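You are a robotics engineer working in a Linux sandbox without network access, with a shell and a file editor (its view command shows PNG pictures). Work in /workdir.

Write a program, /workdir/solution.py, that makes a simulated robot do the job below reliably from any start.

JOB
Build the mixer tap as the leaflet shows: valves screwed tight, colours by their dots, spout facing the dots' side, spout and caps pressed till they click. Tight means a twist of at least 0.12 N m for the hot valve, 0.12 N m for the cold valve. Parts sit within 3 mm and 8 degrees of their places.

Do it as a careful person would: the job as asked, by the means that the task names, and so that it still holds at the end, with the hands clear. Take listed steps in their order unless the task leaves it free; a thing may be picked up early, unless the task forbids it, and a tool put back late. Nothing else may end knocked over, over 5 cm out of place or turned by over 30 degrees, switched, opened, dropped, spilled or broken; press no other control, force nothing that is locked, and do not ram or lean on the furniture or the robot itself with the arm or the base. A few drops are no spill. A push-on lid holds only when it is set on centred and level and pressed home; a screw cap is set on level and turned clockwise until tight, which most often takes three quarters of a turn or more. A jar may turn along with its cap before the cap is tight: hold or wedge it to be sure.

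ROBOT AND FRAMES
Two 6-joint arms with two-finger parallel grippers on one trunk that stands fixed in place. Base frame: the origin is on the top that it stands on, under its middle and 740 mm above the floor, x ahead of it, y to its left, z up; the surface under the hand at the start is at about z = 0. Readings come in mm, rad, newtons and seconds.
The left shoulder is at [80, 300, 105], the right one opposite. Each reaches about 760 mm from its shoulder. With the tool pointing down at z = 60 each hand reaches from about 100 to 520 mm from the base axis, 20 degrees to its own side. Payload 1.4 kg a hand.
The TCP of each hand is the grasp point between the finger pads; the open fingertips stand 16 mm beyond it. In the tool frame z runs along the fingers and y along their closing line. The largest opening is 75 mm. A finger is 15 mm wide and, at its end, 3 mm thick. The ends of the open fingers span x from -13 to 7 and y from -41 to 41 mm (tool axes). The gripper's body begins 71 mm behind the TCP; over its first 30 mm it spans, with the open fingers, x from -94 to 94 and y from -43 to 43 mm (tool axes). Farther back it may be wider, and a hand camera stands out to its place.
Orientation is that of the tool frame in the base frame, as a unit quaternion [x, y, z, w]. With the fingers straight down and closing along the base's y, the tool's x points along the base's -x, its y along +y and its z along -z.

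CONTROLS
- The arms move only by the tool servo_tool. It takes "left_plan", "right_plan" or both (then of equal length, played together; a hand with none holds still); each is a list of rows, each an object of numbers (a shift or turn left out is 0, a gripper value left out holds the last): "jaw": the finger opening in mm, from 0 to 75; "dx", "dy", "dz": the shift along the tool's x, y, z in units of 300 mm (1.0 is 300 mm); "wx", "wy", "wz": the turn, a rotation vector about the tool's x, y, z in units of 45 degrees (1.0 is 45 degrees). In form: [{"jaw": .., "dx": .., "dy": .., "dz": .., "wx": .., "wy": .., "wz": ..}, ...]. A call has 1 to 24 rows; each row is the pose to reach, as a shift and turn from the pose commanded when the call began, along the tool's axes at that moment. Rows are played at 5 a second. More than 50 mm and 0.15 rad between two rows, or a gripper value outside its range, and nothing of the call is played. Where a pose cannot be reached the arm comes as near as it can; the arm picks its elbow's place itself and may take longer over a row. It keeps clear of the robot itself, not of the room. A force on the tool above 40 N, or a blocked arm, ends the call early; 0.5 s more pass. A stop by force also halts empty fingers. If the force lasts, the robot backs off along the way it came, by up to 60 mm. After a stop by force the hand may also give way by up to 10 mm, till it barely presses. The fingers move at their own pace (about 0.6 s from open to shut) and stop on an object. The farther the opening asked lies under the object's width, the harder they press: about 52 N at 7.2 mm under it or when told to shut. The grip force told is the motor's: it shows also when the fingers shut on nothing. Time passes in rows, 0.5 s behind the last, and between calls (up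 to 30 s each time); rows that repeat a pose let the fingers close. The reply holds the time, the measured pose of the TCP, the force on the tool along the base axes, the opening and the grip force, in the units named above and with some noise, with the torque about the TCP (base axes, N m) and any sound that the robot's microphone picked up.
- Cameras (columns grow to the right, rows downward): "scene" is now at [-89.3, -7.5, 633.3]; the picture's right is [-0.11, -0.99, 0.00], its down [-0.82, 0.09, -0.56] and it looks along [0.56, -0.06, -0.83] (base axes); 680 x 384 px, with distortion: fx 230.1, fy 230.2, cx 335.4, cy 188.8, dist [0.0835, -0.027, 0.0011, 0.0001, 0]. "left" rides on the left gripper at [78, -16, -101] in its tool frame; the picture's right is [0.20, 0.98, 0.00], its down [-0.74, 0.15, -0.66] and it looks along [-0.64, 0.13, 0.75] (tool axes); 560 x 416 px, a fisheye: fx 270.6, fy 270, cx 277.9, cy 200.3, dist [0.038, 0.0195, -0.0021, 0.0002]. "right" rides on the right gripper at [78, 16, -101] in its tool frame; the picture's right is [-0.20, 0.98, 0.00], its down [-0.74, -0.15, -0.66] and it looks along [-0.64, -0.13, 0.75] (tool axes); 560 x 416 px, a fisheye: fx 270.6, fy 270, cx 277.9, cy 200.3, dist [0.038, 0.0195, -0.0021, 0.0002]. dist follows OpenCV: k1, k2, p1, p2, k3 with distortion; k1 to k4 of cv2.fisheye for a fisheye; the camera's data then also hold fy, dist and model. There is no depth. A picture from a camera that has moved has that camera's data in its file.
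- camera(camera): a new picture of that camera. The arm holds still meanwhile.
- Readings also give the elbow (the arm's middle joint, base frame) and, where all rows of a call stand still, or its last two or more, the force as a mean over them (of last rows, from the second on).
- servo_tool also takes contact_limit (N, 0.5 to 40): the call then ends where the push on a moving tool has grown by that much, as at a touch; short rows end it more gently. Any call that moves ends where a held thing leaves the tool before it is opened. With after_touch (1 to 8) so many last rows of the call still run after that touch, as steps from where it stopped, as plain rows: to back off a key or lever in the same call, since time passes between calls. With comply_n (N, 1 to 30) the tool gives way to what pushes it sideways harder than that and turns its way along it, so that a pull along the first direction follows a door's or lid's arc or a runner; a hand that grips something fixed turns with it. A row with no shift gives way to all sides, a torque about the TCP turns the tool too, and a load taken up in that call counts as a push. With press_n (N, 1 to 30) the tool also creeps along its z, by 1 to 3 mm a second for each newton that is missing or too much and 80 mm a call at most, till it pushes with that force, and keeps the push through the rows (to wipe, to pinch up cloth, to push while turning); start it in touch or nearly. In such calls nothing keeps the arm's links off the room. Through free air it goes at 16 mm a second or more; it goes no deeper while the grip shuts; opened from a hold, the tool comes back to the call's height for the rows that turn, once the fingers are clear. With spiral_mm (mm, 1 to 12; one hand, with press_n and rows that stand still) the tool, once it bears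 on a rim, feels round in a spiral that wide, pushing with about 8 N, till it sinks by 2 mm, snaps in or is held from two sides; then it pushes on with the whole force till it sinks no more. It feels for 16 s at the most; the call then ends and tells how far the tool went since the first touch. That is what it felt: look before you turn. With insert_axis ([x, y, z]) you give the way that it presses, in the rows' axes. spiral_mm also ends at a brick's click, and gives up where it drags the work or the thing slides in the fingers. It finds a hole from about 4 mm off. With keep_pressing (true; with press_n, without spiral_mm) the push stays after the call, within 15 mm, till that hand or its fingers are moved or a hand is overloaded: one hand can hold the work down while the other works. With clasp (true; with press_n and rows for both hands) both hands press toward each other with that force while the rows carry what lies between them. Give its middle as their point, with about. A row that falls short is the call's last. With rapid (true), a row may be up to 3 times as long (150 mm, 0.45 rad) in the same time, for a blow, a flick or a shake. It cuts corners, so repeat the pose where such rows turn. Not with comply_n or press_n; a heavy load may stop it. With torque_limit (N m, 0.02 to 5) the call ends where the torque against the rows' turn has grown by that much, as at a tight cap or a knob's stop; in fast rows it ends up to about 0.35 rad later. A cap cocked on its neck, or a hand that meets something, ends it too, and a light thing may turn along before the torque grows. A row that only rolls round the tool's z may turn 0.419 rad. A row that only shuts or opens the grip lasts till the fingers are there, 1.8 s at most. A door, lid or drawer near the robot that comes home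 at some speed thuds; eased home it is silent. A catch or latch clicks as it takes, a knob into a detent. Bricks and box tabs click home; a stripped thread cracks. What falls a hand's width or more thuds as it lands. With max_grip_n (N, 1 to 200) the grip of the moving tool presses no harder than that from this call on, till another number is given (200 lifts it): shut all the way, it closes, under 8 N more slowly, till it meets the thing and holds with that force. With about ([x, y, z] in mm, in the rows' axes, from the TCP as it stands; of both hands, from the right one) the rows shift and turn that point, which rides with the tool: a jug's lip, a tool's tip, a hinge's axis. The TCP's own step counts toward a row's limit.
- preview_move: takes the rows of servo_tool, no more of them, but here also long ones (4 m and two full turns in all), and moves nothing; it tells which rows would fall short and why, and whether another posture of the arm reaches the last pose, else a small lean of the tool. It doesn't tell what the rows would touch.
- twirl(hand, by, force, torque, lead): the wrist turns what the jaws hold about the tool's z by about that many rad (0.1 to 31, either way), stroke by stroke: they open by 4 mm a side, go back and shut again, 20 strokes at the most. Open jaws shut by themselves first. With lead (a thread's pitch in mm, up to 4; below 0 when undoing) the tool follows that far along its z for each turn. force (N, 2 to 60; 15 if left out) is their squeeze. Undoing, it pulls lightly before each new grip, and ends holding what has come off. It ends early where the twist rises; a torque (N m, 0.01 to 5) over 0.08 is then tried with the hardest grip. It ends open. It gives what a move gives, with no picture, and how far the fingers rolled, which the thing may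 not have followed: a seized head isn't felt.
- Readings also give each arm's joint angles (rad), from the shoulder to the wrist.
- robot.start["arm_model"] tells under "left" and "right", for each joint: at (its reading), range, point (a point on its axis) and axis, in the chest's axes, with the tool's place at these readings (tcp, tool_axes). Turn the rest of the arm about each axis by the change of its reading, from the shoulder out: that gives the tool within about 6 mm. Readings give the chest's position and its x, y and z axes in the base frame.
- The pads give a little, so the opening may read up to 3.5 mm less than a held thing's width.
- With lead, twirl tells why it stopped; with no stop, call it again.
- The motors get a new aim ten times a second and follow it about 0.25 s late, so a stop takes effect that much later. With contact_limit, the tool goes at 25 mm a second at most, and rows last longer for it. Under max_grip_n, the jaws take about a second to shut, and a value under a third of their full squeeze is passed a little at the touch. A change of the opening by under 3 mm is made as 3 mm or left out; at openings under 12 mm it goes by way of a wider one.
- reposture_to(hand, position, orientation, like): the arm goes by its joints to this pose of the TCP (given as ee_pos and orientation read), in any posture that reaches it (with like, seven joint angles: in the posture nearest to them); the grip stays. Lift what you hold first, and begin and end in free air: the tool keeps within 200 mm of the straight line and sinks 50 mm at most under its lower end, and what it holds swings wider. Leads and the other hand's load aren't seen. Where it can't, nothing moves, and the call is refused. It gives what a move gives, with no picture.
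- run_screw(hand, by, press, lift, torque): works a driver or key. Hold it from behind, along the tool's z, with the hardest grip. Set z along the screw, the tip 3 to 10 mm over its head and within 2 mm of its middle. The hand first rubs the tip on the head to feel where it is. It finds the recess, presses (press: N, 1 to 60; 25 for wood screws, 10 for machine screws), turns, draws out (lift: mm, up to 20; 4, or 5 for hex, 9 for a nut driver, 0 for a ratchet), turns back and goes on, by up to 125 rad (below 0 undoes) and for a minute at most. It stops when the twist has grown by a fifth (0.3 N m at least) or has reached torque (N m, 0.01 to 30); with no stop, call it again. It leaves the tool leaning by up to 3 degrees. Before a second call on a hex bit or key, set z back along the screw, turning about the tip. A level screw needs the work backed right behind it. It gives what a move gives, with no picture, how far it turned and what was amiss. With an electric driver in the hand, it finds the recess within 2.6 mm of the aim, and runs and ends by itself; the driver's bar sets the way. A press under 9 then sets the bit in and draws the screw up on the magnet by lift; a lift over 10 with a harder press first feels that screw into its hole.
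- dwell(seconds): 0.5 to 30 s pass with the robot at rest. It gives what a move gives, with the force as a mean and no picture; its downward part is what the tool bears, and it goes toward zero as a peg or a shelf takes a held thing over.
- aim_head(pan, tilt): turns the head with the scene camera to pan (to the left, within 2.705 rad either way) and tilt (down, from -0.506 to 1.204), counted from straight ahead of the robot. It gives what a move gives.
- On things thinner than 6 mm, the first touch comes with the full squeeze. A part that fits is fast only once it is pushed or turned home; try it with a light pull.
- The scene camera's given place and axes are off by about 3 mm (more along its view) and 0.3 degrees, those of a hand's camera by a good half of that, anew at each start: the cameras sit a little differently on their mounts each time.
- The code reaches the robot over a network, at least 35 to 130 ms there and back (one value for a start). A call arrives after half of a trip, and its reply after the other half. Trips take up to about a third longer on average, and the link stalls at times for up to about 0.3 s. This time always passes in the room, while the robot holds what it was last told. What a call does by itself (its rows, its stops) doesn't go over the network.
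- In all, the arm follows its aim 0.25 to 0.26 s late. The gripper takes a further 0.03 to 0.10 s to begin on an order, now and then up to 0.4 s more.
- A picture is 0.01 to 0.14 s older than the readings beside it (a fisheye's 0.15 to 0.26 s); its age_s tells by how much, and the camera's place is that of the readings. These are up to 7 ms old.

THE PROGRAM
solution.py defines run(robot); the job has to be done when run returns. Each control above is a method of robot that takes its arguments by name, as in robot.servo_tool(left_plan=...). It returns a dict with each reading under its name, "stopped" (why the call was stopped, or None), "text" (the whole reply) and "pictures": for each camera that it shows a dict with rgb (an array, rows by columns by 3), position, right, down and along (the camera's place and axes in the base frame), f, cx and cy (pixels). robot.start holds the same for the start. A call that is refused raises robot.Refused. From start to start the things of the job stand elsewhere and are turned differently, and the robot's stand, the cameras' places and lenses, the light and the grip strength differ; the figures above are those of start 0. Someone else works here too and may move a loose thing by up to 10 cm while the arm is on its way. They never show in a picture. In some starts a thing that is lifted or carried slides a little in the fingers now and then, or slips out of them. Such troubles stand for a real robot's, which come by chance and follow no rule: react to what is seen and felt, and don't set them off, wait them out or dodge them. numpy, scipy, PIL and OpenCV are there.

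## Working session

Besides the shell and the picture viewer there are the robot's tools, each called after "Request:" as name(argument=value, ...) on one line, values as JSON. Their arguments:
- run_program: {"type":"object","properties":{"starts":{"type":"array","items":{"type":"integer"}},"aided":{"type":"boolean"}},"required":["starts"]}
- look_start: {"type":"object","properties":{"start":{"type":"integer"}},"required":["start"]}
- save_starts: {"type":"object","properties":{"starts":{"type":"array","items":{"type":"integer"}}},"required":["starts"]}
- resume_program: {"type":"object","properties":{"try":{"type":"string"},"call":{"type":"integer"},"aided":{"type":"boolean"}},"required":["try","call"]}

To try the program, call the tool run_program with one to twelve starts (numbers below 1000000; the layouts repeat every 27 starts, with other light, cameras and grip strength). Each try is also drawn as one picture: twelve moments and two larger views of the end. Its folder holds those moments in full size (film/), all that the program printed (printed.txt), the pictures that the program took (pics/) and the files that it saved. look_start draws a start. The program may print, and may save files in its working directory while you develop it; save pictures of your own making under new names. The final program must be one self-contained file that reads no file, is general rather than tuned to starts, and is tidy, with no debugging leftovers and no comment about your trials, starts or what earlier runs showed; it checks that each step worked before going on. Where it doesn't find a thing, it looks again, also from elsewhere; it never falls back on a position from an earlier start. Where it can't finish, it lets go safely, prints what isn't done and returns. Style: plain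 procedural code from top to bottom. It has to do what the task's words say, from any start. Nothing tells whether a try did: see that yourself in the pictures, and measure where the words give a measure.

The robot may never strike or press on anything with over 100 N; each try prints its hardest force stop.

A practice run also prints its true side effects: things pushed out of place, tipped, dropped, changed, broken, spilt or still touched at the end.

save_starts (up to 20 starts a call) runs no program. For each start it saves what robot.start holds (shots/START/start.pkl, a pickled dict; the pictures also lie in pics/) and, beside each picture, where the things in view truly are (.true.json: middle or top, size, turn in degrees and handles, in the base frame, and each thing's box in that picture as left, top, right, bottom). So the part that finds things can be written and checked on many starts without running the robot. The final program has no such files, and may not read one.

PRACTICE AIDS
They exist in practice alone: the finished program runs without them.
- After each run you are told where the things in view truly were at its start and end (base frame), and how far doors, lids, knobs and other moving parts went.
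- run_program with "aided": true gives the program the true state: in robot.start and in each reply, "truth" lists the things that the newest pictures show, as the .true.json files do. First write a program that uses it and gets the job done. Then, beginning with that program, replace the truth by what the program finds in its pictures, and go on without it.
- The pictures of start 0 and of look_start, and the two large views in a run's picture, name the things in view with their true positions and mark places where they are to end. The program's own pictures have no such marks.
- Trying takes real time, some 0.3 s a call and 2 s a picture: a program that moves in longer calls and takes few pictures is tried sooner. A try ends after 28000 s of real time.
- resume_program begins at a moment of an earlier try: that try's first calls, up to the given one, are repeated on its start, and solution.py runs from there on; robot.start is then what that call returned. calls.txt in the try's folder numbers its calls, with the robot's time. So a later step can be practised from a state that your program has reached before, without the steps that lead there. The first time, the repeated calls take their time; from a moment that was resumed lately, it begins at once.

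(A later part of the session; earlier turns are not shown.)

```bash
cd /workdir; wc -l src/*.py; cat src/l_mount.py
```

```text
  167 src/a_kin.py
  217 src/b_space.py
  234 src/c_plan.py
  128 src/d_move.py
  146 src/e_picture.py
  115 src/f_search.py
  172 src/g_outline.py
   52 src/h_survey.py
  113 src/i_calibrate.py
  213 src/j_find.py
  166 src/k_handle.py
  249 src/l_mount.py
   16 src/z_run.py
 1988 total
# ------------------------------------------------------------------ putting parts in their places

# Offsets for the trials at a seat, along and across the camera's view.
TRIALS = [(0, 0), (0, 0), (0, 0), (2.5, 0), (-2.5, 0), (0, 2), (0, -2)]
THREAD, PITCH = 5.0, 5.0 / 3
TIGHT = 0.3
CLICKING = ("cap", "spout")


def board_in(picture):
    """The board as this picture shows it: near the hand that is truer than the calibration."""
    fit = measure_board(picture, False)
    return fit["pose"] if fit else WORLD["board"]


def push_down(hand, force, **options):
    down = (read_pose(hand)[1].T @ -UP).tolist()
    send(hand, [ARM[hand]["aim"] or read_pose(hand)] * 10, press_n=force, insert_axis=down, **options)


def ease_off(hand):
    for _ in range(10):
        if NOW[hand + "_ft_force"][2] > 5:
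            nudge(hand, 3 * UP)


def feed(hand, seat):
    """Feeds the held part past the mouth of its seat, which is given in the board's frame.

    A picture tells poorly how far off the part is; the height at which it meets the rim tells that.
    A cap goes in only a little way, so it is first set on the rim on purpose."""
    part = ARM[hand]["held"]
    kind, entry = part["kind"], ENTRY_Z[part["kind"]]

    def tool_at(board, z):
        return chain(chain(board, (seat[0] * FLAT + z * UP, seat[1])), inverse(part["in_hand"]))

    def look():
        picture = photograph(hand)
        measure_held(picture)
        board, foot = board_in(picture), chain(tool_pose(hand), part["in_hand"])[0]
        return board, (foot - board[0]) @ board[1][:, 2], unit(foot - picture["eye"])

    if not (reach(hand, tool_at(WORLD["board"], entry + HOVER + 3)) and holding(hand)):
        return False
    for trial, (along, across) in enumerate([(0, 5.5)] * (kind == "cap") + TRIALS):
        board, _, sight = look()
        aside = along * unit(sight * FLAT) + across * unit(np.cross(UP, sight))
        settle(hand, shifted(tool_at(board, entry + HOVER), aside), 1)
        if lower(hand, shifted(tool_at(board, entry - 3), aside), patience=4.5):
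            lower(hand, tool_at(board, seat[0][2] - 2), 3 if kind == "cap" else 5, guided=True)
        elif trial > (kind == "cap"):
            push_down(hand, 10, spiral_mm=4)
        if not holding(hand):
            return False
        board, high, sight = look()
        if high < PAST[kind] and (trial or kind != "cap"):
            return True
        if abs(high - entry) < 7:
            change = (entry - high) * sight[2] / (sight[2] ** 2 + 0.02) * sight @ tool_pose(hand)[1]
            part.update(touch=part["touch"] + change, in_hand=shifted(part["in_hand"], change))
        nudge(hand, 8 * UP)
        settle(hand, tool_at(board, entry + HOVER + 3), 2)
    return False


def press_home(hand):
    """Pushes the held part down, harder each time, till there is a click. Then takes the push off."""
    NOW["heard"] = ""
    for force in (10, 16, 23, 29, None, None, None):
        stopped = push_down(hand, force) if force else not nudge(hand, -2.5 * UP)
        clicked = "snap" in NOW["heard"] or "click" in NOW["heard"]
        if clicked or stopped:
            break
    ease_off(hand)
    return clicked


def press_again(part, high):
    """Takes a fresh hold of a part that stands this high over its seat and presses it home. True if it clicked."""
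    kind, pose = part["kind"], shifted(part["pose"], high * UP)
    plans = [pick for hand in working_hands() for pick in picks(hand, part, pose, obstacles(hand, part, other=PARK))]
    plan = max(plans, key=lambda pick: pick["score"] - 8 * pick["tool"][1][2, 2] * (kind != "spout") + RANDOM.random() / 2, default=None)
    hand = plan and plan["hand"]
    if not (plan and park(OTHER[hand]) and reach(hand, backed(plan["tool"], BACK_OFF), plan["jaw"])):
        return False
    tool, clicked = chain(board_in(photograph(hand)), chain(inverse(WORLD["board"]), plan["tool"])), False
    if close_in(hand, tool) and abs(set_jaw(hand, 0, GRIP[kind]) - plan["width"]) < 5:
        if kind in CLICKING:
            clicked = press_home(hand)
        else:
            push_down(hand, 10, spiral_mm=3)
            ease_off(hand)
    set_jaw(hand, plan["jaw"])
    slide(hand, backed(tool, BACK_OFF), fresh=True)
    return clicked


def height_on_board(picture, part):
    """How far over its seat the picture shows a part; None if it doesn't show there."""
    board = board_in(picture)
    pose = chain(board, chain(inverse(WORLD["board"]), part["pose"]))
    others = table_solids(part, WORLD["board"]) + moved(SOLIDS["board"], board)
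    fit = seek_outline(picture, part["kind"], part["side"], pose, doubt(pose, pose[0], [0.4, 0.4, 5], [0.5, 0.5, 4]), others, 14)
    if fit["share"] < LEAST_SHARE[part["kind"]]:
        return None
    return chain(inverse(board), fit["pose"])[0][2] - SEAT_Z[part["kind"]]


def checked_height(hand, part):
    """How far over its seat a part stands, as this hand or else a view from elsewhere shows it; None if it isn't there."""
    high = height_on_board(photograph(hand), part)
    for near, far in ((150, 220), (200, 280)):
        if high is None or high > 2.5:
            picture = look_at(middle(part["kind"], part["pose"]), near, far, part)
            again = picture and height_on_board(picture, part)
            high = high if again is None else again
    return high


def nut_grips(board, side, yaws, lean, high):
    """Tool poses that hold the nut of a valve standing this high over its seat."""
    foot = board[0] + board[1] @ [SOCKET_X[side], 0, SEAT_Z["valve"]] + np.reshape(high, (-1, 1)) * UP
    return around(foot + 27.5 * UP, tool_axes(yaws, lean), foot[:, 2] + 23.5)


def stroke_plan(side):
    """The hand, lean, first heading and sweep that turn a valve farthest at one go."""
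    yaws, options = np.radians(np.arange(360, -360, -5.0)), []
    for hand in SIDE:
        solids = obstacles(hand, other=PARK)
        for lean in np.radians([0, 12, 24, 36, 48, -12]):
            tools = nut_grips(WORLD["board"], side, yaws, lean, 2)
            good = (rate(hand, tools, 42, solids) > -2) & (joints_for(hand, backed(tools, BACK_OFF))[1] > 0.03)
            run = 0
            for yaw, usable_here in zip(yaws, good & ARM[hand]["calibrated"]):
                run = run + 1 if usable_here else 0
                sweep = np.radians(5 * (run - 1))
                options.append((min(sweep, 3.7) - 2.5 * abs(lean) + 0.1 * sweep, hand, lean, yaw + sweep, sweep))
    best = max(option for option in options if option[4] > 0.5 or option is options[0])
    return best[1:] if best[4] > 0.5 else None


def screw_down(part):
    """Turns a valve clockwise, stroke by stroke, till it twice resists with a firm twist and shows at its seat."""
    side, plan = part["side"], stroke_plan(part["side"])
    if not plan:
        return False
    hand, lean, first, sweep = plan
    board, turned, tight = WORLD["board"], 0.0, False

    def grips(yaws, turns):
        return nut_grips(board, side, np.atleast_1d(yaws), lean, np.maximum(THREAD - PITCH * turns / (2 * np.pi) - 0.5, 0))

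    def swing(start, end, turns, **options):
        yaws = np.linspace(start, end, int(abs(end - start) / 0.135) + 2)[1:]
        poses = zip(*grips(yaws, turns + max(start - end, 0) * np.linspace(0, 1, len(yaws))))
        return send(hand, [as_read(hand, pose) for pose in poses], **options)

    if not (park(OTHER[hand]) and reach(hand, backed(some(grips(first, 0), 0), BACK_OFF), 42)):
        return False
    board, yaw = board_in(photograph(hand)), first
    while turned < 5 * 2 * np.pi and not tight:
        if not settle(hand, some(grips(yaw, turned), 0), 1) or not 19 < set_jaw(hand, 0, 30) < 27:
            break
        stops, end = 0, max(first - sweep + 0.3, yaw - np.pi)
        while stops < 2 and yaw > end + 0.1:
            before = tool_pose(hand)[1]
            free = swing(yaw, end, turned, torque_limit=TIGHT)
            gone = yaw - end if free else -turn_vector(tool_pose(hand)[1] @ before.T)[2]
            stops = 0 if free else stops + 1 if gone < 0.35 else 1
            yaw, turned = yaw - gone, turned + gone
            end = min(end, yaw - 0.3) if stops == 1 else end
        tight = stops == 2
        set_jaw(hand, 42)
        if not tight:
            back = yaw + np.pi / 3 * np.floor((first - yaw) / (np.pi / 3) + 0.01)
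            swing(yaw, back, turned, fresh=True)
            yaw = back
    set_jaw(hand, 42)
    slide(hand, backed(tool_pose(hand), BACK_OFF), fresh=True)
    high = checked_height(hand, part)
    return tight and high is not None and high < 2.5


def put_in_place(hand, side):
    """Takes the held part to its seat, makes it fast there and checks it."""
    part = ARM[hand]["held"]
    kind = part["kind"]
    score, seat = best_seat(hand, kind, side, part["in_hand"], part["width"], obstacles(hand))
    if score < -50 or not feed(hand, chain(inverse(WORLD["board"]), seat)):
        return False
    fast = kind not in CLICKING or press_home(hand)
    ease_off(hand)
    part["seated"] = True
    let_go(hand, seat)
    if kind == "valve":
        part["pose"] = shifted(seat, -THREAD * UP)
        return screw_down(part) or screw_down(part)
    for _ in range(4):
        high = checked_height(hand, part)
        if high is None and not (fast and kind in CLICKING):
            forget(part)
            part["seated"] = False
            search_again(seat[0] * FLAT)
            return False
        if fast and (high is None or high < 2.5):
            return True
        fast = press_again(part, max(high, 1.5)) or fast
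    return False


def plan_for(parts, side):
    """The part to take next and how: straight to its seat, by way of a better spot, or first dragged out of a tight place."""
    tight = []
    for planner in (lambda part: direct_plan(part, part["pose"], side), lambda part: detour_plan(part, side), drag_plan):
        plans = [(part, plan) for part in parts for plan in [planner(part)] if plan]
        for part, plan in sorted(plans, key=lambda pair: -pair[1]["score"]):
            if plan["gain"] > 0.3 if "gain" in plan else plan["score"] > -3.3 or "spot" in plan and plan["ease"] > -2.6:
                return part, plan
            tight.append((part, plan))
    return tight[0] if tight else (None, None)


def mount(kind, side):
    """Finds a part of this kind and gets it to its seat, trying again after whatever goes amiss on the way."""
    for _ in range(14):
        parts = find_parts(kind, side, 1)
        if not parts:
            return False
        part, plan = plan_for(parts, side)
        if not plan:
            return False
        hand, part["lay"] = plan["hand"], part["pose"]
        if "shift" in plan:
            drag(part, plan)
            continue
        if not pick_up(part, plan):
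            continue
        if "spot" in plan:
            put_down(hand, plan["spot"])
        else:
            done = put_in_place(hand, side)
            if part["seated"]:
                return done
        set_aside(hand)
    return False
```

```bash
cd /workdir; cat src/k_handle.py; cat src/z_run.py
```

```text
# ------------------------------------------------------------------ taking up and letting go

GRIP = {"valve": 200, "cover": 30, "handle": 200, "cap": 200, "spout": 200}
PRESS = 4


def refit(picture, part):
    """Measures a loose part anew where it is expected. False if it doesn't show there."""
    kind, pose = part["kind"], part["pose"]
    cov = doubt(pose, middle(kind, pose), [6, 6, 2], [3, 3, 5] if kind == "valve" else [1, 1, 2 if kind == "spout" else 5])
    fit = seek_outline(picture, kind, part["side"], pose, cov, table_solids(part), 20, 4)
    if fit["share"] > LEAST_SHARE[kind] and fit["support"] > 15:
        part["pose"] = fit["pose"]
        return True
    return False


def measure_held(picture):
    """Measures how the held part sits in the fingers, allowing for a slide if it isn't where it was."""
    hand = picture["camera"]
    held, tool = ARM[hand]["held"], true_pose(hand, picture["q"])
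    pose = chain(tool, held["gripped"])
    for scale, reach in ((1, 8), (3, 24)):
        cov = doubt(pose, tool[0] + tool[1] @ PAD, [2 * scale, 0.6, 2 * scale], [1.5, 2.5 * scale, 1.5], tool[1])
        fit = seek_outline(picture, held["kind"], held["side"], pose, cov, table_solids(), reach)
        if fit["share"] > LEAST_SHARE[held["kind"]] and fit["strain"] < 16:
            in_hand = chain(inverse(tool), fit["pose"])
            held.update(in_hand=shifted(in_hand, held["touch"]), gripped=in_hand if scale > 1 else held["gripped"])
            return True
    return False


def holding(hand):
    """Whether the part is still between the fingers. If it isn't, it will be searched for under the hand."""
    held = ARM[hand]["held"]
    if held and set_jaw(hand, 0, GRIP[held["kind"]]) < 3:
        ARM[hand]["held"] = None
        forget(held)
        search_again(tool_pose(hand)[0] * FLAT)
    return ARM[hand]["held"] is not None


def still_there(part, hand):
    """Looks once more before a part is touched, and measures it anew if it shows well enough for that."""
    picture, before = photograph(hand), part["pose"]
    note_fixtures(picture)
    shown = in_view(picture, load_balls(part["kind"], before)[:, :3], 400).mean() > 0.45
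    there = (part.get("in_stand") or shown) and refit(picture, part) or part.get("in_stand") or not shown
    found = part["pose"]
    note_parts(picture)
    if there:
        part["pose"] = found
    else:
        part["range"] = 999
        search_again(before[0])
    return there and any(part is other for other in WORLD["parts"])


def close_in(hand, tool):
    """Brings the open fingers to a grasp along their own direction. False if something holds them off."""
    return settle(hand, backed(tool, 22), 1) and (lower(hand, tool, 6, -tool[1][:, 2], 8) or length(tool_pose(hand)[0] - tool[0]) < 4)


def pick_up(part, plan):
    """Goes near a part, looks again, and takes it if it is still there. True when it is in the hand."""
    hand, kind, planned = plan["hand"], part["kind"], part["pose"]
    if not (park(OTHER[hand]) and reach(hand, backed(plan["tool"], BACK_OFF), plan["jaw"]) and still_there(part, hand)):
        return False
    found = part["pose"]
    tool = chain(found, chain(inverse(planned), plan["tool"]))
    q, room = joints_for(hand, tool)
    if (length(tool[0] - plan["tool"][0]) > 14 or length(turn_vector(found[1] @ planned[1].T)) > 0.25 or room < 0
            or clearance(hand, q, plan["jaw"], obstacles(hand))[0, 1] < -1):
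        return False
    if close_in(hand, tool):
        narrowest, widest = (4, 50) if "spot" in plan else (plan["width"] - 6, plan["width"] + 4)
        if narrowest < set_jaw(hand, 0, GRIP[kind]) < widest or abs(opening(hand) - plan["width"]) < 4:
            part.update(pose=None, in_hand=plan["in_hand"], gripped=plan["in_hand"], touch=np.zeros(3),
                        width=max(plan["width"], opening(hand)), in_stand=False)
            ARM[hand]["held"] = part
            slide(hand, shifted(tool, LIFT[kind] * UP), step=6)
            if holding(hand):
                measure_held(photograph(hand))
            return ARM[hand]["held"] is not None
    ARM[hand]["barred"].append(q)
    set_jaw(hand, plan["jaw"])
    slide(hand, backed(tool, BACK_OFF), fresh=True)
    part["range"] = 0 if part.get("in_stand") else 999
    return False


def drag(part, plan):
    """Goes near a part, looks again, bears lightly on its top with the fingertips and draws it along."""
    hand, planned = plan["hand"], part["pose"]
    if not (park(OTHER[hand]) and reach(hand, shifted(plan["tool"], 26 * UP), plan["jaw"]) and still_there(part, hand)):
        return
    shift = middle(part["kind"], part["pose"]) - middle(part["kind"], planned)
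    tool = shifted(plan["tool"], shift)
    if length(shift) < 12 and settle(hand, shifted(tool, 8 * UP), 1):
        lower(hand, tool)
        going, steps = bear_down(hand, PRESS, np.zeros(3)), int(length(plan["shift"]) / 24) + 1
        for _ in range(steps):
            going = going and tool_pose(hand)[0][2] > tool[0][2] - 9 and bear_down(hand, PRESS, plan["shift"] / steps)
        part["pose"] = shifted(part["pose"], (tool_pose(hand)[0] - tool[0]) * FLAT)
    nudge(hand, 15 * UP, 8)
    slide(hand, shifted(tool_pose(hand), 15 * UP), fresh=True)
    part["range"] = 999


def let_go(hand, pose):
    """Opens the fingers and draws them back from the part, which now lies at this pose."""
    part, tool = ARM[hand]["held"], tool_pose(hand)
    set_jaw(hand, min(opening(hand) + 14, part["width"] + 12))
    ARM[hand]["held"] = None
    part["pose"] = pose
    slide(hand, backed(tool, 25), step=8, fresh=True)


def lower(hand, pose, step=3.0, up=UP, patience=3.5, guided=False):
    """Lowers the tool to a pose in short steps; False if it is held up. Unless guided, it is steered at each step."""
    lag = 0
    while lag < patience:
        above = (tool_pose(hand)[0] - pose[0]) @ up
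        if above < 0.6:
            return True
        down = min(above, step)
        if not (nudge(hand, -down * up) if guided else slide(hand, shifted(pose, (above - down) * up), fresh=True)):
            return False
        lag = max(0, lag + max(down, 1.5) - above + (tool_pose(hand)[0] - pose[0]) @ up)
    return False


def put_down(hand, spot):
    """Lays the held part on a spot of the table."""
    part = ARM[hand]["held"]
    tool = chain(spot, inverse(part["gripped"]))
    if not (reach(hand, shifted(tool, 30 * UP)) and holding(hand)):
        return False
    picture = photograph(hand)
    measure_held(picture)
    note_parts(picture)
    balls = load_balls(part["kind"], chain(tool, part["in_hand"]))
    if min((solid_distance(shape, balls[:, :3]) - balls[:, 3]).min() for shape in table_solids()) < 8:
        return False
    tool = shifted(tool, (0.5 - (balls[:, 2] - balls[:, 3]).min() * (part["kind"] == "valve")
                          - chain(tool, part["in_hand"])[0][2] * (part["kind"] != "valve")) * UP)
    settle(hand, shifted(tool, 8 * UP), 2)
    lower(hand, tool)
    let_go(hand, spot)
    part["range"] = 999
    return True


def set_aside(hand):
    """Lays the held part on the nearest bare spot where it can be let go, as it lay when it was taken."""
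    for _ in range(4):
        if not holding(hand):
            return
        part = ARM[hand]["held"]
        poses = spot_poses(part["kind"], part["lay"])
        score = rate_places(hand, part["kind"], part["gripped"], part["width"], poses, 30, obstacles(hand), True)
        score -= length(poses[0] - tool_pose(hand)[0]) / 300 + RANDOM.random(len(score)) / 3
        if score.max() > -50 and put_down(hand, some(poses, score.argmax())):
            return


def run(robot):
    NOW.update(robot.start, robot=robot)
    note_mounts(robot.start)
    for hand in SIDE:
        raise_arm(hand)
    left_over = list(STEPS)
    if survey_station() and survey_parts():
        while left_over and mount(*left_over[0]):
            left_over.pop(0)
        for hand in SIDE:
            set_aside(hand)
            park(hand)
    if left_over:
        print("Not done:", ", ".join(f"{side} {kind}" if side else kind for kind, side in left_over))
    else:
        print("The tap is built.")
```

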